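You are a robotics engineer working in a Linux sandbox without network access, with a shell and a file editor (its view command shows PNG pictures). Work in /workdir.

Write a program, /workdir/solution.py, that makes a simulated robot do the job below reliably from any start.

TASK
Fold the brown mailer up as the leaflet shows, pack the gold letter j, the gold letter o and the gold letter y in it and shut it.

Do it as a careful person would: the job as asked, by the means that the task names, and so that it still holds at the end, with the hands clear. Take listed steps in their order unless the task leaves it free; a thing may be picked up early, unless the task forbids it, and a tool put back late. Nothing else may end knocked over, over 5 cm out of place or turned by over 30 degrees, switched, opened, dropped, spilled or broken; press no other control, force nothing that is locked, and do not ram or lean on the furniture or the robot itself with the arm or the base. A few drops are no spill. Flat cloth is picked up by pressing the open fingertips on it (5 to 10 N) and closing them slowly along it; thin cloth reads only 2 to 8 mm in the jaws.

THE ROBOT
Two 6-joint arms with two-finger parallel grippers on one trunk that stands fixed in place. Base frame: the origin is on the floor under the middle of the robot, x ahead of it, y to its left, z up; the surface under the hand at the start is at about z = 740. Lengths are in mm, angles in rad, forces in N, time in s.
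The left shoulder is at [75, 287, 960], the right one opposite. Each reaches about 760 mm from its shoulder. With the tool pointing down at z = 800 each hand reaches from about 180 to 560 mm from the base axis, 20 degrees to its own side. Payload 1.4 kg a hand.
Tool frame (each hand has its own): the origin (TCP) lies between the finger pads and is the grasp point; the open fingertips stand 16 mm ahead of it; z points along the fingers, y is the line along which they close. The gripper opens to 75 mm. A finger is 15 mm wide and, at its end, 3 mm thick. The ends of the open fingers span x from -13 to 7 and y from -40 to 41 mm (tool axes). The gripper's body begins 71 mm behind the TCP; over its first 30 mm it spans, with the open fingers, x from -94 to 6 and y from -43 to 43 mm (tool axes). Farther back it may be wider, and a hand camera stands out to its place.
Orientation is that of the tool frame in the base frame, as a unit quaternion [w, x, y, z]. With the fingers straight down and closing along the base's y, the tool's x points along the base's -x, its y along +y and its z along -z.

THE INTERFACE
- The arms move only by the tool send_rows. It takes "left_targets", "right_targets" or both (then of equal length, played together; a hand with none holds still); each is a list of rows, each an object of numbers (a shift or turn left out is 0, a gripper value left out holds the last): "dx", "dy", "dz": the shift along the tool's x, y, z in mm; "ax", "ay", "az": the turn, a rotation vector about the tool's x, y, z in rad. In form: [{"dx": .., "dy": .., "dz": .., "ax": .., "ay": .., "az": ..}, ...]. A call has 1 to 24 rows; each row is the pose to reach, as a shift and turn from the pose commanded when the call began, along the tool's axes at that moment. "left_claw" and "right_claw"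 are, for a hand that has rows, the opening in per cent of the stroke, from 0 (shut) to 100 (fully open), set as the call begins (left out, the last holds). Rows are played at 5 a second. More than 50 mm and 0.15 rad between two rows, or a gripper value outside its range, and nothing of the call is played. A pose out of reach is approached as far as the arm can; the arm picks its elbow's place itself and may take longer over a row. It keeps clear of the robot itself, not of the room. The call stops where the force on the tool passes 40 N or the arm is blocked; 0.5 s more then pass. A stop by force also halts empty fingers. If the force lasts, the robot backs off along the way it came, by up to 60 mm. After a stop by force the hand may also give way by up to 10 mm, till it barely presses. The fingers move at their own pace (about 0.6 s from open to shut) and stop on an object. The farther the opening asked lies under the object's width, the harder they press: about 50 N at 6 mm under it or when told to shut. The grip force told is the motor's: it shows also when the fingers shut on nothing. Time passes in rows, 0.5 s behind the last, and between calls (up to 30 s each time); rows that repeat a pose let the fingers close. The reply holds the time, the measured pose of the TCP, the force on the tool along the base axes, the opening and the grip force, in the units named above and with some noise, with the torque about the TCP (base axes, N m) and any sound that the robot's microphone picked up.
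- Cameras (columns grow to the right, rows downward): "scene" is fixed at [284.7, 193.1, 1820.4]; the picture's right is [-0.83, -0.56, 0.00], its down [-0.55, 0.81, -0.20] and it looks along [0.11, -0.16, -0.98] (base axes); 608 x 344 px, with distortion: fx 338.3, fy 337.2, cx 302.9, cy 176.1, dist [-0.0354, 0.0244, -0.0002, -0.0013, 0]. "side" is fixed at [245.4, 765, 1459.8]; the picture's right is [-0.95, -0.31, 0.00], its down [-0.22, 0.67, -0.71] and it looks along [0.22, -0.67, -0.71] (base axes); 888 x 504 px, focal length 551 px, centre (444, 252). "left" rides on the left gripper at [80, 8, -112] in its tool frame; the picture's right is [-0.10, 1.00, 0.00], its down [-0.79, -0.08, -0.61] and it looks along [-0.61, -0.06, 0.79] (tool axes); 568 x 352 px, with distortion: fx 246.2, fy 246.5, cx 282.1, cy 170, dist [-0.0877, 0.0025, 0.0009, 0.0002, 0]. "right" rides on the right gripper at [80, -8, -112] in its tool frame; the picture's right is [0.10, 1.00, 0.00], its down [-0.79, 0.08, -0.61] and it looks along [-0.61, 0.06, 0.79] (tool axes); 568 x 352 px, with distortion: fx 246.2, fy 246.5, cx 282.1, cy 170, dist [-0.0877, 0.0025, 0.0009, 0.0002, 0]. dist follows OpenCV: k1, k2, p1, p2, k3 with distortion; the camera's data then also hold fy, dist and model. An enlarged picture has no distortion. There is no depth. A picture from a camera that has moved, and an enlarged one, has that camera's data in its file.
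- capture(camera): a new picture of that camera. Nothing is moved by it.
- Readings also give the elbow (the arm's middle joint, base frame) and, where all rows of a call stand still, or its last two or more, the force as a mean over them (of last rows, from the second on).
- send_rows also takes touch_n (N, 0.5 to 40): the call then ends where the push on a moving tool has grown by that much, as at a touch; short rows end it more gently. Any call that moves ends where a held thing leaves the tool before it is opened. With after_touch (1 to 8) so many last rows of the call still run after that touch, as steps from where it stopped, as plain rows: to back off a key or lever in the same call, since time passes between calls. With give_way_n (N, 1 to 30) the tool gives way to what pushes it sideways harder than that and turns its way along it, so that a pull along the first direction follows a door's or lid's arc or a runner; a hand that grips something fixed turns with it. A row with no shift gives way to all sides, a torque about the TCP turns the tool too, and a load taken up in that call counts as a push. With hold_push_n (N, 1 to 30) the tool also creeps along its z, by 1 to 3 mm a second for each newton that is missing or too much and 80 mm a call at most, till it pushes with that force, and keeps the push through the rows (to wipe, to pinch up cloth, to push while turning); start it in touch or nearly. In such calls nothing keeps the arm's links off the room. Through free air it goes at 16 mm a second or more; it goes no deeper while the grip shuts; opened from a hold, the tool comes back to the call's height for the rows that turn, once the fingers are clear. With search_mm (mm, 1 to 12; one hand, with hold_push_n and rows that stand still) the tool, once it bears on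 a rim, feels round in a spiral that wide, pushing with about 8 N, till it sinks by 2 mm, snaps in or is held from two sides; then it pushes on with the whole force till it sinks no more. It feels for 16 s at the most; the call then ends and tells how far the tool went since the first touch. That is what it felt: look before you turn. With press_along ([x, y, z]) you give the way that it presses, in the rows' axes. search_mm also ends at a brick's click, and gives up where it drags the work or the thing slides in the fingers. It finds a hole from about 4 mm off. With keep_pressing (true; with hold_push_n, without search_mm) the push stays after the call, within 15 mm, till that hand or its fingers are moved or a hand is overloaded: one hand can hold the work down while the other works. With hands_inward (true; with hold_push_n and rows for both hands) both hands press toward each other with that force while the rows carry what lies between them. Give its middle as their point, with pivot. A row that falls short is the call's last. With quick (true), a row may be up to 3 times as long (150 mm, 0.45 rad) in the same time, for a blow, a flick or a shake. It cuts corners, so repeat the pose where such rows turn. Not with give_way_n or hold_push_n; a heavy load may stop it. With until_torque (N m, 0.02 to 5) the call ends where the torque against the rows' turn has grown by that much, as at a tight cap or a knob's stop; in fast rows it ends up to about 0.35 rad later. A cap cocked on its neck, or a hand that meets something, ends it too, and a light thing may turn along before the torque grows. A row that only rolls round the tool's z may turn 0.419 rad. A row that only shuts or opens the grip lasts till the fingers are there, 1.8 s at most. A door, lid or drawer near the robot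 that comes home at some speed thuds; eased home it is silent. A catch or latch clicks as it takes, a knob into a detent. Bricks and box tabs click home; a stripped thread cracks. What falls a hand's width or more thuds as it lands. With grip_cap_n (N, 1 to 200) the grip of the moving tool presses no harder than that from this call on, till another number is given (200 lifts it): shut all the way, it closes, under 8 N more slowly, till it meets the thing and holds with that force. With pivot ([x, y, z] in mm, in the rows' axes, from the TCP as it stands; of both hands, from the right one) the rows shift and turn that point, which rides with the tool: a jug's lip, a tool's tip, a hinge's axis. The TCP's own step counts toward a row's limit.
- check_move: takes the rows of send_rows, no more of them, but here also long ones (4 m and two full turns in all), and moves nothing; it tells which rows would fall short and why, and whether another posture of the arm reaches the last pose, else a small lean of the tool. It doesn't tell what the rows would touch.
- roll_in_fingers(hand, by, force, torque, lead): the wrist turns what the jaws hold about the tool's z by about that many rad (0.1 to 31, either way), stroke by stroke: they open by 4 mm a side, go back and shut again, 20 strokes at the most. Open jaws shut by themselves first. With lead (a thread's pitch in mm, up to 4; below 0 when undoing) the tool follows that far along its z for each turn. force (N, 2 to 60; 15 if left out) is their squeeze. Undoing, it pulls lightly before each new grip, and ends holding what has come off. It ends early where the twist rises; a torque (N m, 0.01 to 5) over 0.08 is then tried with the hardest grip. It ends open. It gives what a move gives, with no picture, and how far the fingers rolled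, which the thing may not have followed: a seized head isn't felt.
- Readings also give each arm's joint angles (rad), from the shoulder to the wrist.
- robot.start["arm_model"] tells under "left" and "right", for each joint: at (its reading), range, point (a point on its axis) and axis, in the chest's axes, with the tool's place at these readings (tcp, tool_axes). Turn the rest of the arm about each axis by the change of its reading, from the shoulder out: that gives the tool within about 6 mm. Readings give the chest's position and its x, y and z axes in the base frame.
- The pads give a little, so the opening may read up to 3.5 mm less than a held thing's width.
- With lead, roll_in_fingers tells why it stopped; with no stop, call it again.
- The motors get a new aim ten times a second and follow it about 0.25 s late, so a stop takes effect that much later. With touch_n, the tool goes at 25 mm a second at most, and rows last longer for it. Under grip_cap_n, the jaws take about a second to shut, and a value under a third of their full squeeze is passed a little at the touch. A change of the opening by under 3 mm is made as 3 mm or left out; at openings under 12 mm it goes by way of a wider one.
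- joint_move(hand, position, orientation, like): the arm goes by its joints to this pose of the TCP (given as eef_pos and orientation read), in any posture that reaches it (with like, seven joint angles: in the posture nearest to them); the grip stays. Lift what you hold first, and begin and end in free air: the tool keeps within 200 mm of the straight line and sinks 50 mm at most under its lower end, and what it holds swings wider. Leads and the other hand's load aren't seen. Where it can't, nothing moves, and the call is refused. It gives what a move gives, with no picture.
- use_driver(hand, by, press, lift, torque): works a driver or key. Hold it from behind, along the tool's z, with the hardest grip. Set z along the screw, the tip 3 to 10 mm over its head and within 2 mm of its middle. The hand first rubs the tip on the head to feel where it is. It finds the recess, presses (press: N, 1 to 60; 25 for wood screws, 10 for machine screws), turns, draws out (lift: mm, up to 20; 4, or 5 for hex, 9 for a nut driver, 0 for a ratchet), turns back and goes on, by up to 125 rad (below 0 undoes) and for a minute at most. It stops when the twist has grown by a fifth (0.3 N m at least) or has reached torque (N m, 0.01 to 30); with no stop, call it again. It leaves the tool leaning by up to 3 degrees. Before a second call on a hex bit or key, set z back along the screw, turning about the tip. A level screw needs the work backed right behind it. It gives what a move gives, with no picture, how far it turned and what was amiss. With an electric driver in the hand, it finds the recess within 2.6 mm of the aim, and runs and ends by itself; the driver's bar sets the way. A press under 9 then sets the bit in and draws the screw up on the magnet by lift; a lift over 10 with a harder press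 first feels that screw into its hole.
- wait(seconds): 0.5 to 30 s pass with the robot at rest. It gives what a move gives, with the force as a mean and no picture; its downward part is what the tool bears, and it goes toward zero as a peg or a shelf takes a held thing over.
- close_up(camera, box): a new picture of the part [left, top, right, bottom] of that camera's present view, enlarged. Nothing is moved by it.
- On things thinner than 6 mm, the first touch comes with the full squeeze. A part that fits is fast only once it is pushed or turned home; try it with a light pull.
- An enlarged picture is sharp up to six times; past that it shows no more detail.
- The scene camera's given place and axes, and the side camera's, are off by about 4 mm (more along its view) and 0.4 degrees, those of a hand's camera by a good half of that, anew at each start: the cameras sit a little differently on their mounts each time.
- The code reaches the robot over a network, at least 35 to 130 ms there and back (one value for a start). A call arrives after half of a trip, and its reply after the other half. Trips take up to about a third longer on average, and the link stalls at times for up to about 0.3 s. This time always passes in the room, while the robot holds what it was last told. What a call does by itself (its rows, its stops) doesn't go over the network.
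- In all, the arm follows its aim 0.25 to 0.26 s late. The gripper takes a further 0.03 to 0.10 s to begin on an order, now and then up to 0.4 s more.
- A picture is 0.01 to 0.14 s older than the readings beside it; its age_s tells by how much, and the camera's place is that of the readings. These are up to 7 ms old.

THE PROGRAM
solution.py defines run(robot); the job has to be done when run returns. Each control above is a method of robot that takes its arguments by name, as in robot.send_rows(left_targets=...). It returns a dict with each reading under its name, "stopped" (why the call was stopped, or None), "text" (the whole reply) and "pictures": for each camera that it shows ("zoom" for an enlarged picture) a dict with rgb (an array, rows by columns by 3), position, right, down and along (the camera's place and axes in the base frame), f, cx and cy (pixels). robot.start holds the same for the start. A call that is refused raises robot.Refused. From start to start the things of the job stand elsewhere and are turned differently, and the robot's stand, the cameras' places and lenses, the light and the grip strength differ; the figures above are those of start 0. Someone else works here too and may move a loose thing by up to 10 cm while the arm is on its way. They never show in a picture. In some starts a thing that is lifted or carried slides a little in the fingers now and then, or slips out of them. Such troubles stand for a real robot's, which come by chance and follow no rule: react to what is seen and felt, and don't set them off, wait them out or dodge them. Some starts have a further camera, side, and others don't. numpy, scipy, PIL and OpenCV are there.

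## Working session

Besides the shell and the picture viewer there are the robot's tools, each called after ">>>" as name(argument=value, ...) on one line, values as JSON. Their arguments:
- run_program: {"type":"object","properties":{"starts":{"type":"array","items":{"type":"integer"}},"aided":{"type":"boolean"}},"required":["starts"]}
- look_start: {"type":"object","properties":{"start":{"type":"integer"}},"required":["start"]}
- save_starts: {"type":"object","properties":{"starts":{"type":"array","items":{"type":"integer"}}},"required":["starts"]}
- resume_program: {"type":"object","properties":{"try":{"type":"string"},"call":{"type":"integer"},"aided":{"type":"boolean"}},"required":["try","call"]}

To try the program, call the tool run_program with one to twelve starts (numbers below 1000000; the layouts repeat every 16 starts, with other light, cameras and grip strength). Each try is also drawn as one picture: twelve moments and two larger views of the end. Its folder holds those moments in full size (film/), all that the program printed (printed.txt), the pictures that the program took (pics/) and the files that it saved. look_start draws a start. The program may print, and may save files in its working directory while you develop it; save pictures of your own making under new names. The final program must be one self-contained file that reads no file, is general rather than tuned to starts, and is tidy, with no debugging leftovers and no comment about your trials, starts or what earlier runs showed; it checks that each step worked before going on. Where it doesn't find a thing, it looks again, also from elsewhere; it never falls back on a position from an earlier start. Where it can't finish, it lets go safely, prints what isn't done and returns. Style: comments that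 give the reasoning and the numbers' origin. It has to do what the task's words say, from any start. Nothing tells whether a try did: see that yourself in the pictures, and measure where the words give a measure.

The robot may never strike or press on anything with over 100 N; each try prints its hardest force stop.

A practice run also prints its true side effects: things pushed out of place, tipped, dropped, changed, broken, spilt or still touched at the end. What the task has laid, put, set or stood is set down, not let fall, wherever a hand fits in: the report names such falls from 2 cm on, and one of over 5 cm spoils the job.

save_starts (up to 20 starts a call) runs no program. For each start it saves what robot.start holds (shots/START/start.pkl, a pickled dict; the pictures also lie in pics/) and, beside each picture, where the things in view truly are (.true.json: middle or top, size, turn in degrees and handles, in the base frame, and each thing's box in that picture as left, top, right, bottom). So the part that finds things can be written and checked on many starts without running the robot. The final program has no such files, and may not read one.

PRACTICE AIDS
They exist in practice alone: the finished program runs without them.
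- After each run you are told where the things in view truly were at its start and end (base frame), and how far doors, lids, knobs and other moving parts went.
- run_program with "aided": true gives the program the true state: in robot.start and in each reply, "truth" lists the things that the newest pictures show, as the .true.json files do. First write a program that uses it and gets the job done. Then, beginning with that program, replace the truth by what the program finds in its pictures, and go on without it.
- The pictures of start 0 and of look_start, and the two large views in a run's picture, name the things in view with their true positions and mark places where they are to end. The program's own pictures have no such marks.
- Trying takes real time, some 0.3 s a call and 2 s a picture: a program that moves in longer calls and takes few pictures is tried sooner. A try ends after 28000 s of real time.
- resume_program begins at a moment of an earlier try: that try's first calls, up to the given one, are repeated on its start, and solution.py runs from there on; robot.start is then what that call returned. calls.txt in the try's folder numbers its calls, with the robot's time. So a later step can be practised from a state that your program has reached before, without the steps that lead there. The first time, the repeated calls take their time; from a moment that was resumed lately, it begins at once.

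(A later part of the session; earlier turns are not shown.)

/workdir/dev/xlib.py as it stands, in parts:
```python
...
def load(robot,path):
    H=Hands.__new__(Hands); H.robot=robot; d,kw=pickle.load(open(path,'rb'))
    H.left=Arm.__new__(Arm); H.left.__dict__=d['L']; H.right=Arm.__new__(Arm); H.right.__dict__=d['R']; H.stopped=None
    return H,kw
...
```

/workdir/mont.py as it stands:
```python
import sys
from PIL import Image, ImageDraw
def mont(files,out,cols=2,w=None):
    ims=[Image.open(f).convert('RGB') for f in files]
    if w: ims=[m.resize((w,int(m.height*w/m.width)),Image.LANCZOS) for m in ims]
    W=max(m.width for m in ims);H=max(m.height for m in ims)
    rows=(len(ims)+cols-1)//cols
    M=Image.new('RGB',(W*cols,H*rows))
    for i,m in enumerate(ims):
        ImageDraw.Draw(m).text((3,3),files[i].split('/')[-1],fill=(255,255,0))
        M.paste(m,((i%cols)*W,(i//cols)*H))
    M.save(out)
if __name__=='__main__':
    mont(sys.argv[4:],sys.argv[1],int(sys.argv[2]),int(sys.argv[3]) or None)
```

```bash
cd /workdir/dev; cat k4_arm.py xlib.py x2.py dry.py build.py
```

```text
from k3_vision import *  # DEV

# --------------------------------------------------------------------------
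# Where a hand truly is.  The motors' readings are off by an offset in each
# joint, a shift and tilt of the arm's root and some sag under the hand's
# weight; the camera also sits a little off on its mount.
# --------------------------------------------------------------------------

#                      joint offsets (rad)                    root (mm, rad)       sag (rad / N m)
ERROR_MEAN = np.r_[0, 0, 0, 0, 0, 0, 0, 0, 0, 0, -0.015, 0.006, 0.011, 0.010, np.zeros(6)]
ERROR_SPREAD = np.r_[0.012, 0.012, 0.03, 0.06, 0.03, 0.04, 15, 5, 4, 0.008, 0.008, 0.005, 0.005, 0.005,
                     2.5, 2.5, 2.5, 0.004, 0.004, 0.004]


def sag_torques(side, q):
    """Gravity's torque (N m) on elbow, wrist pitch and wrist yaw, from rough link masses."""
    points, tool = arm_points(side, q)
    pitch_axis = rz(q[0])[:, 1]
    yaw_axis = rz(q[0]) @ ry(q[1] + q[2] + q[3])[:, 0]
    masses = [((points[1] + points[2]) / 2, 0.85), ((points[2] + points[3]) / 2, 0.46),
              (apply(tool, [-44, 0, -131]), 0.35), (apply(tool, [-40, 0, -95]), 0.55)]
    return np.array([sum(-9.81e-3 * kg * (axis[0] * (at - joint)[1] - axis[1] * (at - joint)[0])
                         for at, kg in masses[k:])
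                     for k, (axis, joint) in enumerate(zip((pitch_axis, pitch_axis, yaw_axis), points[1:]))])


def true_tool(side, errors, read):
    q = inverse(side, read)[0]
    bent = q + errors[:6]
    bent[2:5] += errors[11:14] * sag_torques(side, q)
    root = pose(arm_root(side))
    return root @ twist(np.r_[errors[6:11], 0]) @ inv(root) @ forward(side, bent) @ inv(forward(side, q)) @ read


class Arm:
    def __init__(self, hand, start):
        self.hand, self.side = hand, 1 if hand == "left" else -1
        self.errors = ERROR_MEAN.copy()
        self.sightings = []
        self.take(start)
        self.command = self.read.copy()
        self.mount = inv(self.read) @ camera_pose(start["pictures"][hand])

    def take(self, reply):
        self.read = pose(reply[self.hand + "_eef_pos"], from_quaternion(reply[self.hand + "_orientation"]))
        self.force = np.array(reply[self.hand + "_wrist_force"], float)
        self.width = reply[self.hand + "_width"]

    @property
    def tool(self):
        return true_tool(self.side, self.errors, self.read)

    @property
    def aim(self):
        return true_tool(self.side, self.errors, self.command)

    def reading_for(self, tool):
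        read = tool
        for _ in range(4):
            read = twist(untwist(tool @ inv(true_tool(self.side, self.errors, read)) @ read))
        return read

    def margin(self, tool):
        return inverse(self.side, self.reading_for(tool))[1]

    def camera(self, picture, errors=None):
        """True pose of the hand's camera when it took the picture."""
        errors = self.errors if errors is None else errors
        return true_tool(self.side, errors, camera_pose(picture) @ inv(self.mount)) @ self.mount @ twist(errors[14:])

    def add_sighting(self, picture, box, view, information):
        """Refit the errors to all views of the mailer so far."""
        scatter = np.diag([0.4, 0.4, 0.4, 0.0015, 0.0015, 0.0015]) ** 2      # play in the joints
        weight = np.linalg.cholesky(np.linalg.inv(np.linalg.inv(information) + scatter)).T
        self.sightings.append(({k: picture[k] for k in ("position", "right", "down", "along")}, box, view, weight))

        def misfit(x):
            errors = ERROR_MEAN + x * ERROR_SPREAD
            return np.concatenate([x] + [w @ untwist(inv(self.camera(p, errors)) @ b @ inv(v))
                                         for p, b, v, w in self.sightings])

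        fit = least_squares(misfit, (self.errors - ERROR_MEAN) / ERROR_SPREAD, loss="soft_l1", f_scale=2.5,
                            max_nfev=6)
        self.errors = ERROR_MEAN + fit.x * ERROR_SPREAD


DOWN = np.diag([-1.0, 1.0, -1.0])      # fingers down, closing along y, camera toward the robot


def attitude(heading, lean=0.0, bank=0.0):
    """Tool axes from degrees: the heading of the fingers' slanted edge, the fingertips' lean
    toward that heading, and their lean to the left of it."""
    return rz(heading * DEG) @ ry(-lean * DEG) @ rx(bank * DEG) @ DOWN


class Unfinished(Exception):
    """A step did not work and cannot be made good."""


class Hands:
    """Moves both arms through true poses; keeps the commanded poses that rows count from."""

    def __init__(self, robot):
        self.robot = robot
        self.left, self.right = Arm("left", robot.start), Arm("right", robot.start)
        self.stopped = None

    def take(self, reply):
        self.left.take(reply)
        self.right.take(reply)
        self.reply = reply
        return reply

    def picture(self, camera):
        return self.robot.capture(camera=camera)["pictures"][camera]

    def jump(self, arm, tool):
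        read = arm.reading_for(tool)
        self.take(self.robot.joint_move(hand=arm.hand, position=read[:3, 3].tolist(),
                                        orientation=to_quaternion(read[:3, :3])))
        arm.command = read

    def move(self, paths, speed=150.0, claws=None, rest=0, **options):
        """paths: {arm: [true tool poses]}, all of one length; speed in mm/s."""
        arms = list(paths)
        rows = {arm: [] for arm in arms}
        last = {arm: arm.aim for arm in arms}
        for goals in zip(*paths.values()):
            count = 1
            for arm, goal in zip(arms, goals):
                step = untwist(inv(last[arm]) @ goal)
                count = max(count, np.linalg.norm(step[:3]) / min(speed / 5, 45),
                            np.linalg.norm(step[3:]) / min(speed / 800, 0.135))
            count = int(np.ceil(count))
            for arm, goal in zip(arms, goals):
                rows[arm] += [arm.reading_for(between(last[arm], goal, (k + 1) / count)) for k in range(count)]
                last[arm] = goal
        for arm in arms:
            rows[arm] += rows[arm][-1:] * rest
        for first in range(0, len(rows[arms[0]]), 24):
            call = dict(options)
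            for arm in arms:
                steps = [untwist(inv(arm.command) @ row) for row in rows[arm][first:first + 24]]
                call[arm.hand + "_targets"] = [dict(zip(("dx", "dy", "dz", "ax", "ay", "az"), s.tolist()))
                                               for s in steps]
                if claws and arm in claws and first == 0:
                    call[arm.hand + "_claw"] = float(np.clip(claws[arm] / 0.75, 0, 100))
            reply = self.take(self.robot.send_rows(**call))
            self.stopped = reply["stopped"] or next((f"{key}: {reply[key]}" for key in reply if "out of reach" in key), None)
            for arm in arms:
                arm.command = arm.read.copy() if self.stopped else rows[arm][first:first + 24][-1]
            if self.stopped:
                return False
        return True
from k4_arm import *  # DEV
import pickle, time, os
np.set_printoptions(precision=1,suppress=True,linewidth=200)
SHORT={'front wall':'F','back wall':'B','lid':'Lid','tuck flap':'Tk','front ear':'fe','back ear':'be','outer wall':'o','wall top':'t','inner wall':'i','lid wing':'w'}
def tstate(truth,only=None):
    out=[]
    for t in truth or []:
        n=t['name'].replace('brown mailer ','')
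        if 'now' in t:
            p=''
            if n.startswith('left '): p='L';n=n[5:]
            if n.startswith('right '): p='R';n=n[6:]
            out.append('%s%s=%.0f'%(p,SHORT[n],t['now']))
        elif n=='brown mailer': out.insert(0,'box%s y%.0f t%.0f'%([int(x) for x in t['centre']],t['yaw']+90,t['tilt']))
    if only: out=[o for o in out if o.split('=')[0].split('[')[0] in only.split()]
    return ' '.join(out[:1]+sorted(out[1:]))
def truth_box(truth):
    T={t['name']:t for t in truth}; c=np.array(T['brown mailer']['centre'])
    return pose([c[0],c[1],TABLE],rz((T['brown mailer']['yaw']+90)*DEG))
def calibrate0(H,box):
    for arm,other in((H.left,H.right),(H.right,H.left)):
        s=arm.side
        H.jump(other,pose([200,-s*520,1000],DOWN))
        n=0
        for (hd,ln,bk,du,dv,dist) in [(-20,0,0,30,0,300),(-70,10,0,0,40,260),(20,-15,15,40,-40,280),(-45,25,-15,0,-40,260),(-30,-20,0,40,60,250),(-60,-10,20,40,-60,270),(0,15,-15,0,-80,260),(-40,0,0,0,-100,260),(-40,20,0,0,-60,300)]:
            R=attitude(hd*s,ln,bk*s); look=R@[-.35,0,.94]
            cam=apply(box,[du,-dv*s,0])-look*dist
            T=pose(cam-R@[80,0,-112],R)
            if arm.margin(T)<.1 or T[2,3]<830: continue
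            H.jump(arm,T); H.take(H.robot.wait(seconds=.5)); p=H.picture(arm.hand)
            v0=inv(arm.camera(p))@box
            view,info,sup=fit_flat_blank(p,v0,(25,15,8,4,3))
            e=untwist(inv(arm.camera(p)@inv(arm.tool)@arm.tool)@box@inv(view))
            if sup>50: arm.add_sighting(p,box,view,info); n+=1
            print(arm.hand,sup,'innov',e[:3],np.degrees(e[3:]))
            if n>=6: break
        H.jump(arm,pose([200,s*520,1000],DOWN))
def save(H,name,**kw):
    r=H.robot; H.robot=None; rep=H.reply; H.reply=None
    pickle.dump((dict(L=H.left.__dict__,R=H.right.__dict__),kw),open(name+'.pkl','wb')); H.robot=r; H.reply=rep
def load(robot,path):
    H=Hands.__new__(Hands); H.robot=robot; d,kw=pickle.load(open(path,'rb'))
    H.left=Arm.__new__(Arm); H.left.__dict__=d['L']; H.right=Arm.__new__(Arm); H.right.__dict__=d['R']; H.stopped=None
    return H,kw
def zoom(H,cam,P,half,start=None):
    c=CAMS[cam]; u=pixels(c,apply(inv(camera_pose(c)),P)); h,w=c['rgb'].shape[:2]
    hp=half*c['f']/np.linalg.norm(np.array(P)-c['position'])
    b=[max(u[0]-hp*w/h,0),max(u[1]-hp,0),min(u[0]+hp*w/h,w),min(u[1]+hp,h)]
    return H.robot.close_up(camera=cam,box=[float(x) for x in b])
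CAMS={}
def tipat(P,R,y=0.,x=0.):
    return pose(np.asarray(P,float)-R@[x,y,16],R)
def look(H,P=None,half=150,cams=('side',)):
    tr=[]
    for c in cams:
        r=zoom(H,c,P,half) if P is not None else H.robot.capture(camera=c)
        tr+=[t for t in r['truth'] if t['name'] not in [a['name'] for a in tr]]
    return tstate(tr)
def extra(r):
    known=('time_s','left_eef','left_ori','left_wrist','left_ft','left_wid','left_grasp','left_joint a','left_elbow','right_eef','right_ori','right_wrist','right_ft','right_wid','right_grasp','right_joint a','right_elbow','chest','left joints allow','right joints allow')
    return ' | '.join(l for l in r['text'].split('\n') if l and not l.startswith(known))
def chk(H,arm,T):
    s=untwist(inv(arm.command)@arm.reading_for(T))
    r=H.robot.check_move(**{arm.hand+'_targets':[dict(zip(("dx", "dy", "dz", "ax", "ay", "az"), s.tolist()))]})
    return r['text']
from xlib import *  # DEV
def run(robot):
    H,kw=load(robot,'/workdir/runs/005_start10/cal.pkl'); box=kw['box']; CAMS.update(kw['cams'])
    L,Rr=H.left,H.right; B=box[:3,:3]
    W=lambda u,v,z: apply(box,[u,v,z])
    rng=np.random.default_rng(0); P=[]
    def rows(T0,Ts): return [dict(zip(("dx","dy","dz","ax","ay","az"),untwist(inv(T0)@T).tolist())) for T in Ts]
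    # beam probes
    while len(P)<70:
        R=attitude(rng.uniform(-130,60),rng.uniform(-20,40),rng.uniform(-30,30)); p=np.array([390,rng.uniform(-50,300),rng.uniform(750,860)])
        A=pose(p,R); Z=pose(p-[260,0,0],R)
        if min(inverse(1,between(A,Z,s))[1] for s in(0,.3,.6,.8))<.1: continue
        P.append(('beam',A,Z,Rr.command,75,robot.check_move(left_targets=rows(L.command,[pose([380,300,950],DOWN),A,Z]))['text']))
    for hd,ln,claw in((90,20,0),(30,0,0),(30,0,75)):
        Rh=B@attitude(hd,ln)
        H.jump(Rr,tipat(W(0,-70,60),Rh)); H.move({Rr:[tipat(W(0,-70,40),Rh)],L:[L.aim]},claws={Rr:claw,L:claw}); n=0
        while n<40:
            R=attitude(rng.uniform(-130,60),rng.uniform(-20,40),rng.uniform(-30,30)); p=Rr.read[:3,3]+[rng.uniform(-60,60),330,rng.uniform(-20,60)]
            A=pose(p,R); Z=pose(p-[0,330,0],R)
            if min(inverse(1,between(A,Z,s))[1] for s in(0,.3,.6,.8))<.1: continue
            n+=1
            P.append(('hand',A,Z,Rr.read,claw,robot.check_move(left_targets=rows(L.command,[pose([380,350,950],DOWN),A,Z]))['text']))
    pickle.dump(P,open('probe.pkl','wb'))
    Rh=B@attitude(70,20)
    H.move({Rr:[tipat(W(0,-70,60),Rh),tipat(W(0,-70,15),Rh)]},claws={Rr:0}); H.move({Rr:[tipat(W(0,-70,-6),Rh)]},speed=40)
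    y=37.5; u=93
    def go(v,z,sp=30,bk=14):
        H.move({L:[tipat(W(u,v,z),B@attitude(0,0,-bk),y)]},speed=sp)
        t=apply(inv(box)@L.tool,[0,y,16])
        print('cmd %.0f %.0f'%(v,z),'tip',t,'a %.0f'%np.degrees(np.arctan2(t[2]-1.5,t[1]-95)),'F',B.T@L.force,H.stopped or '',tstate(H.reply['truth'],'box Lbe B'))
    def arc(a,r,**k): go(95+r*np.cos(a*DEG),1.5+r*np.sin(a*DEG),**k)
    H.jump(L,tipat(W(u,165,100),B@attitude(0,0,-14),y)); H.move({L:[tipat(W(u,165,10),B@attitude(0,0,-14),y)]},claws={L:75})
    go(165,0); go(145,0); look(H,W(u,130,10),70)
    for a in (10,20,30,40): arc(a,50)
    arc(40,75); go(170,10); go(150,8,bk=25); look(H,W(u,130,10),70)
    for a in (30,45,60,35,75,50,90,65,105,80,120,90,135,100): arc(a,42,sp=80,bk=25)
    print(look(H,W(u,100,30),100))
    robot.wait(seconds=20);print(look(H,W(u,100,30),100))
"""Dry run of solution.py on a perfect kinematic robot: reach margins only."""
import sys,pickle,runpy,os,traceback
sys.path.insert(0,'/workdir/dev')
from k1_geom import *
class Refused(Exception): pass
class Fake:
    Refused=Refused
    def __init__(s,start,reads):
        s.start=start; s.T=reads; s.n=0; s.w={'left':75,'right':75}
    def rep(s):
        s.n+=1
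        r=dict(stopped=None,text='',truth=[],pictures={c:p for c,p in s.start['pictures'].items()},time_s=s.n); r['pictures']['zoom']=r['pictures']['scene']
        for h,T in s.T.items():
            r.update({h+'_eef_pos':T[:3,3].tolist(),h+'_orientation':to_quaternion(T[:3,:3]),h+'_wrist_force':[0,0,0],h+'_ft_torque':[0,0,0],h+'_width':s.w[h],h+'_grasp_force':0})
        return r
    def chk(s,h,T):
        q,m=inverse(1 if h=='left' else -1,T)
        if m<.07:
            fr=[f for f in traceback.extract_stack() if f.filename.endswith('solution.py')]
            print('!! REACH',h,'call',s.n,'margin %.2f'%m,q.round(2),T[:3,3].round(),[f.lineno for f in fr],file=sys.stderr); return True
    def joint_move(s,hand,position,orientation):
        s.T[hand]=pose(position,from_quaternion(orientation)); s.chk(hand,s.T[hand]); return s.rep()
    def send_rows(s,**k):
        for h in s.T:
            if h+'_targets' in k:
                T0=s.T[h]; bad=False
                for row in k[h+'_targets']:
                    T=T0@twist(np.array([row.get(a,0) for a in('dx','dy','dz','ax','ay','az')],float))
                    bad=bad or s.chk(h,T)
                s.T[h]=T
            if h+'_claw' in k: s.w[h]=k[h+'_claw']*.75
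        return s.rep()
    def __getattr__(s,n): return lambda **k:s.rep()
st=pickle.load(open(f'/workdir/shots/{sys.argv[1]}/start.pkl','rb'))
d=pickle.load(open(sys.argv[2],'rb'))[0]
os.chdir('/tmp'); sys.stdout=open(os.devnull,'w')
runpy.run_path('/workdir/solution.py')['run'](Fake(st,{'left':d['L']['command'],'right':d['R']['command']}))
print('dry ok',file=sys.stderr)
import sys,re
out=[]
for f in sys.argv[1:]:
    out.append(''.join(l for l in open('/workdir/dev/'+f) if not l.rstrip().endswith('# DEV')))
open('/workdir/solution.py','w').write('\n'.join(out))
```

>>> resume_program(try="runs/005_start10", call=38, aided=true)

```text
start 10: the program ran to its end; ended at 102 s after 228 calls; force stops 0; side effects: joy box is still touched; picture: runs/012_start10/film.png
truly, at the start (base frame, mm): brown mailer middle [358.0, 60.0, 741.0], turned -82.0 degrees; gold letter j middle [638.0, -323.0, 757.0], turned -109.0 degrees; brown mailer inside top [362.0, 60.0, 743.0], turned -82.0 degrees; gold letter o middle [554.0, -295.0, 757.0], turned -109.0 degrees; gold letter y middle [471.0, -267.0, 757.0], turned -109.0 degrees; brown mailer front wall middle [260.0, 46.0, 741.0], turned to 0.0 degrees (shut 90.0, open 0.0); brown mailer right front ear middle [278.0, -75.0, 741.0], turned to 0.0 degrees (shut 90.0, open 0.0); brown mailer right outer wall middle [376.0, -75.0, 741.0], turned to 0.0 degrees (shut 90.0, open 0.0); brown mailer left front ear middle [245.0, 168.0, 741.0], turned to -0.0 degrees (shut 90.0, open 0.0); brown mailer right wall top middle [382.0, -116.0, 741.0], turned to 0.0 degrees (shut 90.0, open 0.0); brown mailer left outer wall middle [340.0, 194.0, 741.0], turned to 0.0 degrees (shut 90.0, open 0.0);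 brown mailer back wall middle [456.0, 73.0, 741.0], turned to -0.0 degrees (shut 90.0, open 0.0); brown mailer right back ear middle [471.0, -49.0, 741.0], turned to 0.0 degrees (shut 90.0, open 0.0); brown mailer right inner wall middle [387.0, -156.0, 741.0], turned to 0.0 degrees (shut 90.0, open 0.0); brown mailer left wall top middle [335.0, 235.0, 741.0], turned to 0.0 degrees (shut 90.0, open 0.0); brown mailer left back ear middle [439.0, 194.0, 741.0], turned to 0.0 degrees (shut 90.0, open 0.0)
truly, at the end (base frame, mm): brown mailer middle [358.0, 60.0, 741.0], turned -82.0 degrees; gold letter j middle [638.0, -323.0, 757.0], turned -109.0 degrees; brown mailer inside top [362.0, 60.0, 743.0], turned -82.0 degrees; gold letter o middle [554.0, -295.0, 757.0], turned -109.0 degrees; gold letter y middle [471.0, -267.0, 757.0], turned -109.0 degrees; brown mailer right outer wall middle [377.0, -75.0, 741.0], turned to 0.0 degrees (shut 90.0, open 0.0); brown mailer back wall middle [457.0, 73.0, 741.0], turned to 0.0 degrees (shut 90.0, open 0.0); brown mailer left back ear middle [439.0, 194.0, 742.0], turned to 0.9 degrees (shut 90.0, open 0.0); brown mailer right wall top middle [382.0, -115.0, 742.0], turned to -0.0 degrees (shut 90.0, open 0.0); brown mailer right front ear middle [278.0, -75.0, 741.0], turned to 0.0 degrees (shut 90.0, open 0.0); brown mailer right back ear middle [472.0, -49.0, 741.0], turned to 0.0 degrees (shut 90.0, open 0.0); brown mailer front wall middle [261.0, 47.0, 741.0], turned to 0.0 degrees (shut 90.0, open 0.0); brown mailer left lid wing middle [538.0, 200.0, 742.0], turned to -0.0 degrees (shut 90.0, open 0.0); brown mailer left outer wall middle [340.0, 195.0, 741.0], turned to -0.0 degrees (shut 90.0, open 0.0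); brown mailer lid middle [553.0, 86.0, 742.0], turned to -0.0 degrees (shut 90.0, open 0.0); brown mailer right inner wall middle [387.0, -155.0, 742.0], turned to -0.0 degrees (shut 90.0, open 0.0)
truly, parts that move: brown mailer front wall turns from 90 (shut) to 0 (open) degrees: 0 at the start, 0 to 0 on the way, 0 at the end; brown mailer right front ear turns from 90 (shut) to 0 (open) degrees: 0 at the start, 0 to 0 on the way, 0 at the end; brown mailer right outer wall turns from 90 (shut) to 0 (open) degrees: 0 at the start, 0 to 0 on the way, 0 at the end; brown mailer left front ear turns from 90 (shut) to 0 (open) degrees: -0 at the start, -0 to -0 on the way, -0 at the end; brown mailer right wall top turns from 90 (shut) to 0 (open) degrees: 0 at the start, 0 to 0 on the way, -0 at the end; brown mailer left outer wall turns from 90 (shut) to 0 (open) degrees: 0 at the start, 0 to 0 on the way, -0 at the end; brown mailer back wall turns from 90 (shut) to 0 (open) degrees: -0 at the start, -0 to -0 on the way, 0 at the end; brown mailer right back ear turns from 90 (shut) to 0 (open) degrees: 0 at the start, 0 to 0 on the way, 0 at the end
cmd 165 0 tip [ 94.8 163.8   2.5] a 1 F [-0.1 -0.4  2.7]  box[358, 60, 741] y8 t0 B=0 Lbe=-0
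cmd 145 0 tip [ 94.  150.3   3. ] a 2 F [-1.4  2.2  0.9]  box[358, 60, 741] y8 t0 B=0 Lbe=-0
cmd 144 10 tip [ 93.5 150.4   5.6] a 4 F [ 0.8  1.8 -1.2]  box[358, 60, 741] y8 t0 B=0 Lbe=2
cmd 142 19 tip [ 91.4 146.3  14.3] a 14 F [ 0.2 -0.   0.1]  box[358, 60, 741] y8 t0 B=0 Lbe=1
cmd 138 26 tip [ 91.8 142.9  22.9] a 24 F [-0.5  1.   0.5]  box[358, 60, 741] y8 t0 B=0 Lbe=1
cmd 133 34 tip [ 91.8 138.   29.4] a 33 F [-0.6 -0.2 -0.5]  box[358, 60, 741] y8 t0 B=0 Lbe=1
cmd 152 50 tip [ 92.4 153.3  46.6] a 38 F [ 2.1 -0.1 -0.5]  box[358, 60, 741] y8 t0 B=0 Lbe=1
cmd 170 10 tip [ 94.3 170.3  13.2] a 9 F [ 2.9 -0.9 -0.5]  box[358, 60, 741] y8 t0 B=0 Lbe=1
cmd 150 8 tip [ 92.7 150.2   9.5] a 8 F [ 0.2 -0.  -0.2]  box[358, 60, 741] y8 t0 B=0 Lbe=1
cmd 131 22 tip [ 90.8 134.   18.5] a 24 F [-0.4  0.8 -0.6]  box[358, 60, 741] y8 t0 B=0 Lbe=1
cmd 125 31 tip [ 91.4 127.   28.5] a 40 F [-0.8  0.7 -0.3]  box[358, 60, 741] y8 t0 B=0 Lbe=1
cmd 116 38 tip [ 91.4 117.9  34.9] a 56 F [ 0.8 -0.4 -0.9]  box[358, 60, 741] y8 t0 B=0 Lbe=1
cmd 129 26 tip [ 93.  128.5  28.7] a 39 F [ 0.1 -0.7  0.4]  box[358, 60, 741] y8 t0 B=0 Lbe=1
cmd 106 42 tip [ 90.4 107.   38.9] a 72 F [ 0.8 -0.4 -1.8]  box[358, 60, 741] y8 t0 B=0 Lbe=1
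cmd 122 34 tip [ 92.1 121.3  33.6] a 51 F [ 0.6 -0.3  0.8]  box[358, 60, 741] y8 t0 B=0 Lbe=1
cmd 95 44 tip [91.8 95.3 43.8] a 90 F [-0.  -0.1 -0.3]  box[358, 60, 741] y8 t0 B=0 Lbe=1
cmd 113 40 tip [ 91.8 112.2  38.3] a 65 F [ 0.7 -0.3  0.1]  box[358, 60, 741] y8 t0 B=0 Lbe=1
cmd 84 42 tip [92.2 84.1 45.3] a 104 F [-1.3 -0.1  0.3]  box[358, 60, 741] y8 t0 B=0 Lbe=1
cmd 102 43 tip [ 92.3 101.8  40.4] a 80 F [ 2.   0.1 -0.2]  box[358, 60, 741] y8 t0 B=0 Lbe=1
cmd 74 38 tip [92.5 75.3 39.1] a 118 F [-2.7  0.9  0.3]  box[358, 60, 741] y8 t0 B=0 Lbe=1
cmd 95 44 tip [92.7 95.3 39.9] a 90 F [ 1.6 -0.  -0.5]  box[358, 60, 741] y8 t0 B=0 Lbe=1
cmd 65 31 tip [91.6 66.9 33.1] a 132 F [-3.6  1.3  0.6]  box[358, 60, 741] y8 t0 B=0 Lbe=1
cmd 88 43 tip [93.7 87.2 41.3] a 101 F [ 3.3 -0.9 -0.2]  box[358, 60, 741] y8 t0 B=0 Lbe=1
box[358, 60, 741] y8 t0 B=0 F=0 Lbe=1 Lid=-0 Lo=-0 Lw=-0 Rbe=0 Rfe=0 Ri=-0 Ro=0 Rt=-0
box[358, 60, 741] y8 t0 B=0 F=0 Lbe=1 Lid=-0 Lo=-0 Lw=-0 Rbe=0 Rfe=0 Ri=-0 Ro=0 Rt=-0
```

```bash
cd /workdir; ls runs; ls runs/012_start10/pics; for r in 008 009 010 011; do echo == $r; head -c 2500 runs/${r}_start10/printed.txt; done
```

```text
002_start0
003_start0
004_start15
004_start6
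005_start10
006_start10
007_start10
008_start10
009_start10
010_start10
011_start10
012_start10
253_zoom.json
253_zoom.png
263_zoom.json
263_zoom.png
280_zoom.json
280_zoom.png
283_zoom.json
283_zoom.png
== 008
cmd 265 0 tip [  1.1 265.3   2.2] F [-1.2  0.5  4. ]  box[358, 60, 741] y8 t0 Li=-0 Lo=0 Lt=-0
cmd 255 0 tip [  0.7 257.2   2.7] F [-1.1  0.2  1.5]  box[358, 60, 741] y8 t0 Li=-0 Lo=0 Lt=-0
cmd 250 0 tip [  1.5 255.    2.5] F [-0.   2.1  1.7]  box[358, 60, 741] y8 t0 Li=-0 Lo=0 Lt=-0
cmd 245 0 tip [  1.1 251.7   2.4] F [-1.8  2.8  3.5]  box[358, 60, 741] y8 t0 Li=-0 Lo=0 Lt=-0
cmd 245 4 tip [  0.5 251.7   2.9] F [-0.4  1.1 -1. ]  box[358, 60, 741] y8 t0 Li=-0 Lo=0 Lt=-0
cmd 245 8 tip [  0.2 251.6   5. ] F [-0.6  1.3 -2.6]  box[358, 60, 741] y8 t0 Li=0 Lo=1 Lt=-0
cmd 244 14 tip [  0.1 251.7  10. ] F [ 0.9  1.4 -1.7]  box[358, 60, 741] y8 t0 Li=0 Lo=2 Lt=1
cmd 229 36 tip [ -0.2 246.2  33.6] F [-1.1  6.1  0.6]  box[358, 60, 741] y8 t0 Li=8 Lo=4 Lt=8
cmd 215 69 tip [ -1.5 232.3  66.6] F [ 0.7  2.9 -0.7]  box[358, 60, 741] y8 t0 Li=14 Lo=11 Lt=15
cmd 194 97 tip [ -0.7 197.6  93.7] F [-0.6  0.4 -0.3]  box[358, 60, 741] y8 t0 Li=-2 Lo=-0 Lt=3
cmd 166 118 tip [  0.2 169.2 115.6] F [-0.  -0.3  0.2]  box[358, 60, 741] y8 t0 Li=-2 Lo=-0 Lt=3
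cmd 133 132 tip [ -0.4 133.2 132.5] F [-0.7  0.8 -0.8]  box[358, 60, 741] y8 t0 Lo=-0 Lt=3
cmd 98 136 tip [ -0.8  99.2 135.8] F [-0.2  0.4  0.5]  box[358, 60, 741] y8 t0 Lo=-0 Lt=3
cmd 122 134 tip [ -1.4 120.9 132.1] F [ 2.  -0.3  0. ]  box[358, 60, 741] y8 t0 Lo=-0 Lt=3
cmd 144 128 tip [ -0.8 144.  126.6] F [ 1.2 -1.2 -0.4]  box[358, 60, 741] y8 t0 Lo=-0 Lt=3
cmd 166 118 tip [ -0.6 165.4 117. ] F [ 1.6 -0.1  0.5]  box[358, 60, 741] y8 t0 Li=-2 Lo=-0 Lt=3
cmd 194 97 tip [  1.1 193.7  99.7] F [ 1.  -0.5  0.4]  box[358, 60, 741] y8 t0 Li=-2 Lo=-0 Lt=3
cmd 215 69 tip [  0.8 214.7  70.9] F [-0.9 -0.5  0.5]  box[358, 60, 741] y8 t0 Li=-2 Lo=-0 Lt=3
== 009
cmd 265 0 tip [ -0.7 264.5   4.3] F [-0.7  1.9  3.5]  box[361, 63, 741] y8 t0 Li=-0 Lo=0 Lt=-0
cmd 250 0 tip [  2.3 259.2   4.6] F [0.2 6.7 5.8]  box[361, 64, 741] y8 t0 Li=-0 Lo=0 Lt=-0
cmd 245 0 tip [  5.  256.    4.6] F [0.5 6.  4.7]  box[361, 63, 741] y8 t0 Li=-0 Lo=0 Lt=-0
cmd 245 8 tip [  3.1 255.9   5.2] F [1.7 4.8 0.5]  box[361, 63, 741] y8 t0 Li=-0 Lo=0 Lt=-0
cmd 244 14 tip [  1.7 250.2  10. ] F [-0.2  0.4 -1.1]  box[361, 63, 741] y8 t0 Li=-0 Lo=0 Lt=-0
cmd 235 20 tip [ -1.2 235.8  17. ] F [ 0.3  0.6 -0.3]  box[361, 63, 741] y8 t0 Li=-0 Lo=0 Lt=-0
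cmd 220 20 tip [ -0.5 221.   17.8] F [ 0.8  1.2 -0.6]  box[361, 63, 741] y8 t0 Li=-0 Lo=0 Lt=-0
cmd 200 25 tip [  0.2 200.3  23.2] F [ 1.7  0.3 -1.6]  box[361, 63, 741] y8 t0 Li=-0 Lo=0 Lt=-0
cmd 180 30 tip [ -0.5 179.6  28.7] F [ 2.2  1.4 -0.7]  box[362, 63, 741] y8 t0 Li=-0 Lo=0 Lt=-0
cmd 150 35 tip [ -1.9 151.   32.2] F [-0.3  0.3  0.1]  box[362, 63, 741] y8 t0 Li=-0 Lo=0 Lt=-0
cmd 125 45 tip [ -1.2 125.3  44.2] F [-0.7  0.2  0.1]  box[362, 63, 741] y8 t0 Li=-0 Lo=0 Lt=-0
cmd 100 55 tip [  0.  100.6  56. ] F [-1.8  1.4  0.7]  box[362, 63, 741] y8 t0 Lo=0 Lt=-0
cmd 125 45 tip [ -1.  125.6  44.4] F [ 1.  -1.2 -0.5]  box[362, 64, 741] y8 t0 Li=-0 Lo=0 Lt=-0
cmd 160 45 tip [  1.  160.7  43.1] F [ 0.  -0.7 -0.5]  box[362, 64, 741] y8 t0 Li=-0 Lo=0 Lt=-0
cmd 220 45 tip [  0.3 221.1  44.8] F [-0.7  0.4  0. ]  box[362, 64, 741] y8 t0 Li=-0 Lo=0 Lt=-0
box[362, 64, 741] y8 t0 B=0 F=0 Lfe=-0 Li=-0 Lo=0 Lt=-0 Rbe=0 Rfe=0 Ri=-0 Ro=0 Rt=-0
box[362, 64, 741] y8 t0 B=0 F=0 Lfe=-0 Li=-0 Lo=0 Lt=-0 Rbe=0 Rfe=0 Ri=-0 Ro=0 Rt=-0
== 010
Traceback (most recent call last):
  File "solution.py", line 532, in run
    H.jump(L,tipat(P+[0,0,100],R)); H.move({L:[tipat(P+[0,0,10],R)]},claws={L:0})
    ~~~~~~^^^^^^^^^^^^^^^^^^^^^^^^
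  File "solution.py", line 414, in jump
    self.take(self.robot.joint_move(hand=arm.hand, position=read[:3, 3].tolist(),
              ~~~~~~~~~~~~~~~~~~~~~^^^^^^^^^^^^^^^^^^^^^^^^^^^^^^^^^^^^^^^^^^^^^^
Refused: it found no way there; nothing moved
== 011
[0, 0, -4] [-3.8 -0.4 10.3]  [ 1.3 -0.1  5.6] [ 0.1  1.6  0.2 -1.4  0.   0.1]
[0, 0, -8] [-3.8  0.6  9.6]  [ 1.4 -0.3  5.4] [ 0.1  2.3  0.3 -2.2  0.   0.1]
[5, 0, -8] [-5.7  0.3 11.6]  [ 1.9 -1.1  5.3] [ 0.   2.4  0.2 -3.   0.1  0.5]
[-5, 0, -8] [-2.2  0.4  9.9]  [ 1.7 -0.6  5.8] [ 0.2  1.9  1.1 -1.8 -0.5  1. ]
[0, 5, -8] [-3.5 -1.6  8.4]  [1.3 0.6 5.8] [ 0.2  2.3  0.1 -1.9 -1.   1.1]
[0, -5, -8] [-4.   2.8 12.7]  [ 2.  -1.3  5.7] [-0.8  2.   0.9 -2.6 -0.6  0.5]
[0, 0, -4] [-1.4 -0.6  4.9]  [1.2 0.3 3.3] [ 0.   1.1  0.  -0.7  0.2 -0.1]
[0, 0, -8] [-1.1 -1.   5.1]  [1.3 0.4 3.3] [ 0.   1.6  0.2 -1.5  0.2 -0.2]
[5, 0, -8] [-3.6 -0.2  5.9]  [1.4 0.4 3.3] [ 0.2  1.4 -0.  -2.3  0.5 -0.1]
[-5, 0, -8] [ 3.  -1.8  6.3]  [1.2 0.8 3.5] [ 0.1  1.3  0.9 -1.2  0.7 -0.1]
[0, 5, -8] [-2.1 -2.6  4.8]  [1.  1.4 3.1] [ 0.8  1.8 -0.3 -1.1  0.5  0.1]
[0, -5, -8] [-1.9  0.6  3.9]  [ 1.5 -1.1  3.1] [-0.3  1.7 -0.2 -0.7  0.7 -0.7]
[0, 0, -4] [-1.3  0.5  7.5]  [0.6 0.6 4.8] [-0.1  1.6 -0.6 -0.3  0.   0.1]
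[0, 0, -8] [-2.5  0.5  5.8]  [0.6 0.6 4.8] [-0.1  2.1 -0.6 -0.8  0.   0.1]
[5, 0, -8] [-2.   1.3  4. ]  [0.8 0.8 5. ] [-0.3  1.8 -0.5 -1.9  0.   0. ]
[-5, 0, -8] [4.  3.5 6. ]  [0.7 1.6 5.2] [ 0.   1.6  0.8 -1.2 -0.1  0.4]
[0, 5, -8] [-2.2 -1.9  3.9]  [-0.1  2.9  4.6] [ 0.2  1.9 -0.6 -1.  -0.2  0.8]
[0, -5, -8] [1.8 2.8 5.8]  [1.2 0.2 4.9] [-0.7  1.5  0.6 -1.7  0.1  0.1]
0 k 68.1 off -0.11 res 0.25 range 1.5677078729672802
1 k 51.9 off 0.46 res 0.68 range 1.3528501273917957
2 k 46.8 off 0.53 res 0.32 range 1.6301240491850209
3 k 4.1 off -0.31 res 0.26 range 2.723720687599891
4 k 23.0 off -0.00 res 0.18 range 1.657793524151836
5 k 8.4 off -0.01 res 0.05 range 1.8502019917836932
Traceback (most recent call last):
  File "solution.py", line 548, in run
    H.jump(L,tipat(W(u,165,100),B@attitude(0,0,-14),y)); H.move({L:[tipat(W(u,165,10),B@attitude(0,0,-14),y)]},claws={L:75})
    ~~~~~~^^^^^^^^^^^^^^^^^^^^^^^^^^^^^^^^^^^^^^^^^^^^^
  File "solution.py", line 414, in jump
    self.take(self.robot.joint_move(hand=arm.hand, position=read[:3, 3].tolist(),
              ~~~~~~~~~~~~~~~~~~~~~^^^^^^^^^^^^^^^^^^^^^^^^^^^^^^^^^^^^^^^^^^^^^^
```

```bash
cd /workdir; python3 - <<'E'
import pickle
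P=pickle.load(open('runs/012_start10/probe.pkl','rb'))
for k in (0,1,2,3,75,76,77,120,160): print(P[k][0],P[k][4],P[k][5][:600]);print()
E
```

```text
beam 75 left hand would fall short: row 3 (row 3: the arm would meet the robot's body; short by 49.0 mm and 0.0 rad; no clear posture reaches the last pose from here)

beam 75 left hand would fall short: row 3 (row 3: the arm would meet the robot's body; short by 71.0 mm and 0.0 rad; no clear posture reaches the last pose from here)

beam 75 left hand would fall short: row 3 (row 3: the arm would meet the robot's body; short by 98.0 mm and 0.0 rad; no clear posture reaches the last pose from here)

beam 75 left hand would fall short: row 3 (row 3: the arm would meet the robot's body; short by 154.0 mm and 0.0 rad; no clear posture reaches the last pose from here)

hand 0 left hand would fall short: row 3 (row 3: the arm would meet the other arm; short by 177.0 mm and 0.0 rad; no clear posture reaches the last pose from here)

hand 0 left hand would fall short: row 3 (row 3: the arm would meet the other arm; short by 120.0 mm and 0.0 rad; no clear posture reaches the last pose from here)

hand 0 left hand would fall short: row 3 (row 3: the arm would meet the other arm; short by 115.0 mm and 0.0 rad; no clear posture reaches the last pose from here)

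hand 0 left hand would fall short: row 3 (row 3: the arm would meet the other arm; short by 81.0 mm and 0.0 rad; no clear posture reaches the last pose from here; it does with the tool turned by [0.227, -0.367, 0.314] rad about the base axes)

hand 75 left hand would fall short: row 3 (row 3: the arm would meet the other arm; short by 208.0 mm and 0.0 rad; no clear posture reaches the last pose from here)
```

```bash
cd /workdir; python3 mont.py pics/m.png 2 1400 runs/012_start10/pics/253_zoom.png runs/012_start10/pics/263_zoom.png; cat runs/007_start10/printed.txt | head -30; cat dev/x1.py
```

```text
left hand would fall short: row 1 (row 1: the arm would meet the robot's body; short by 14.0 mm and 0.0 rad; no clear posture reaches the last pose from here; it does with the tool turned by [-0.035, 0.262, 0.0] rad about the base axes)
left hand would fall short: row 1 (row 1: the arm would meet the robot's body; short by 75.0 mm and 0.0 rad; no clear posture reaches the last pose from here; it does with the tool turned by [-0.07, 0.524, 0.0] rad about the base axes)
left hand out of reach, approached as far as the arm can: row 3 (row 3: the arm would meet the robot's body; short by 9.0 mm and 0.0 rad)
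['stopped', 'text', 'time_s', 'left_eef_pos', 'left_orientation', 'left_wrist_force', 'left_ft_torque', 'left_width', 'left_grasp_force', 'left_joint angles', 'left_elbow', 'left hand out of reach, approached as far as the arm can', 'right_eef_pos', 'right_orientation', 'right_wrist_force', 'right_ft_torque', 'right_width', 'right_grasp_force', 'right_joint angles', 'right_elbow', "left joints allow a turn about the tool's z of", 'chest position', 'chest axes', 'truth', 'pictures']
from xlib import *  # DEV
def run(robot):
    H=Hands(robot); box=truth_box(robot.start['truth'])
    t=time.process_time()
    calibrate0(H,box)
    print('cpu',time.process_time()-t, os.getcwd(), os.path.exists('/workdir/dev/xlib.py'))
    save(H,'cal',box=box,cams=robot.start['pictures'])
    robot.wait(seconds=.5)
    print('-----')
    # touch the table, shut fingers
    A=H.left
    for R in (attitude(0),attitude(-40,25),attitude(0,0,25)):
        P=apply(box,[0,290,0])
        H.jump(A,pose(P+[0,0,120],R))
        H.move({A:[pose(P+[0,0,8]-R@[0,0,16],R)]},claws={A:0})
        for z in (4,2,0,-2,-4,-6,-9,-12,-6,0,4,8):
            H.move({A:[pose(P+[0,0,z]-R@[0,0,16],R)]})
            print(z,'tip',apply(A.tool,[0,0,16])-P,'F',A.force,H.stopped)
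        H.move({A:[pose(P+[0,0,120],R)]})
```

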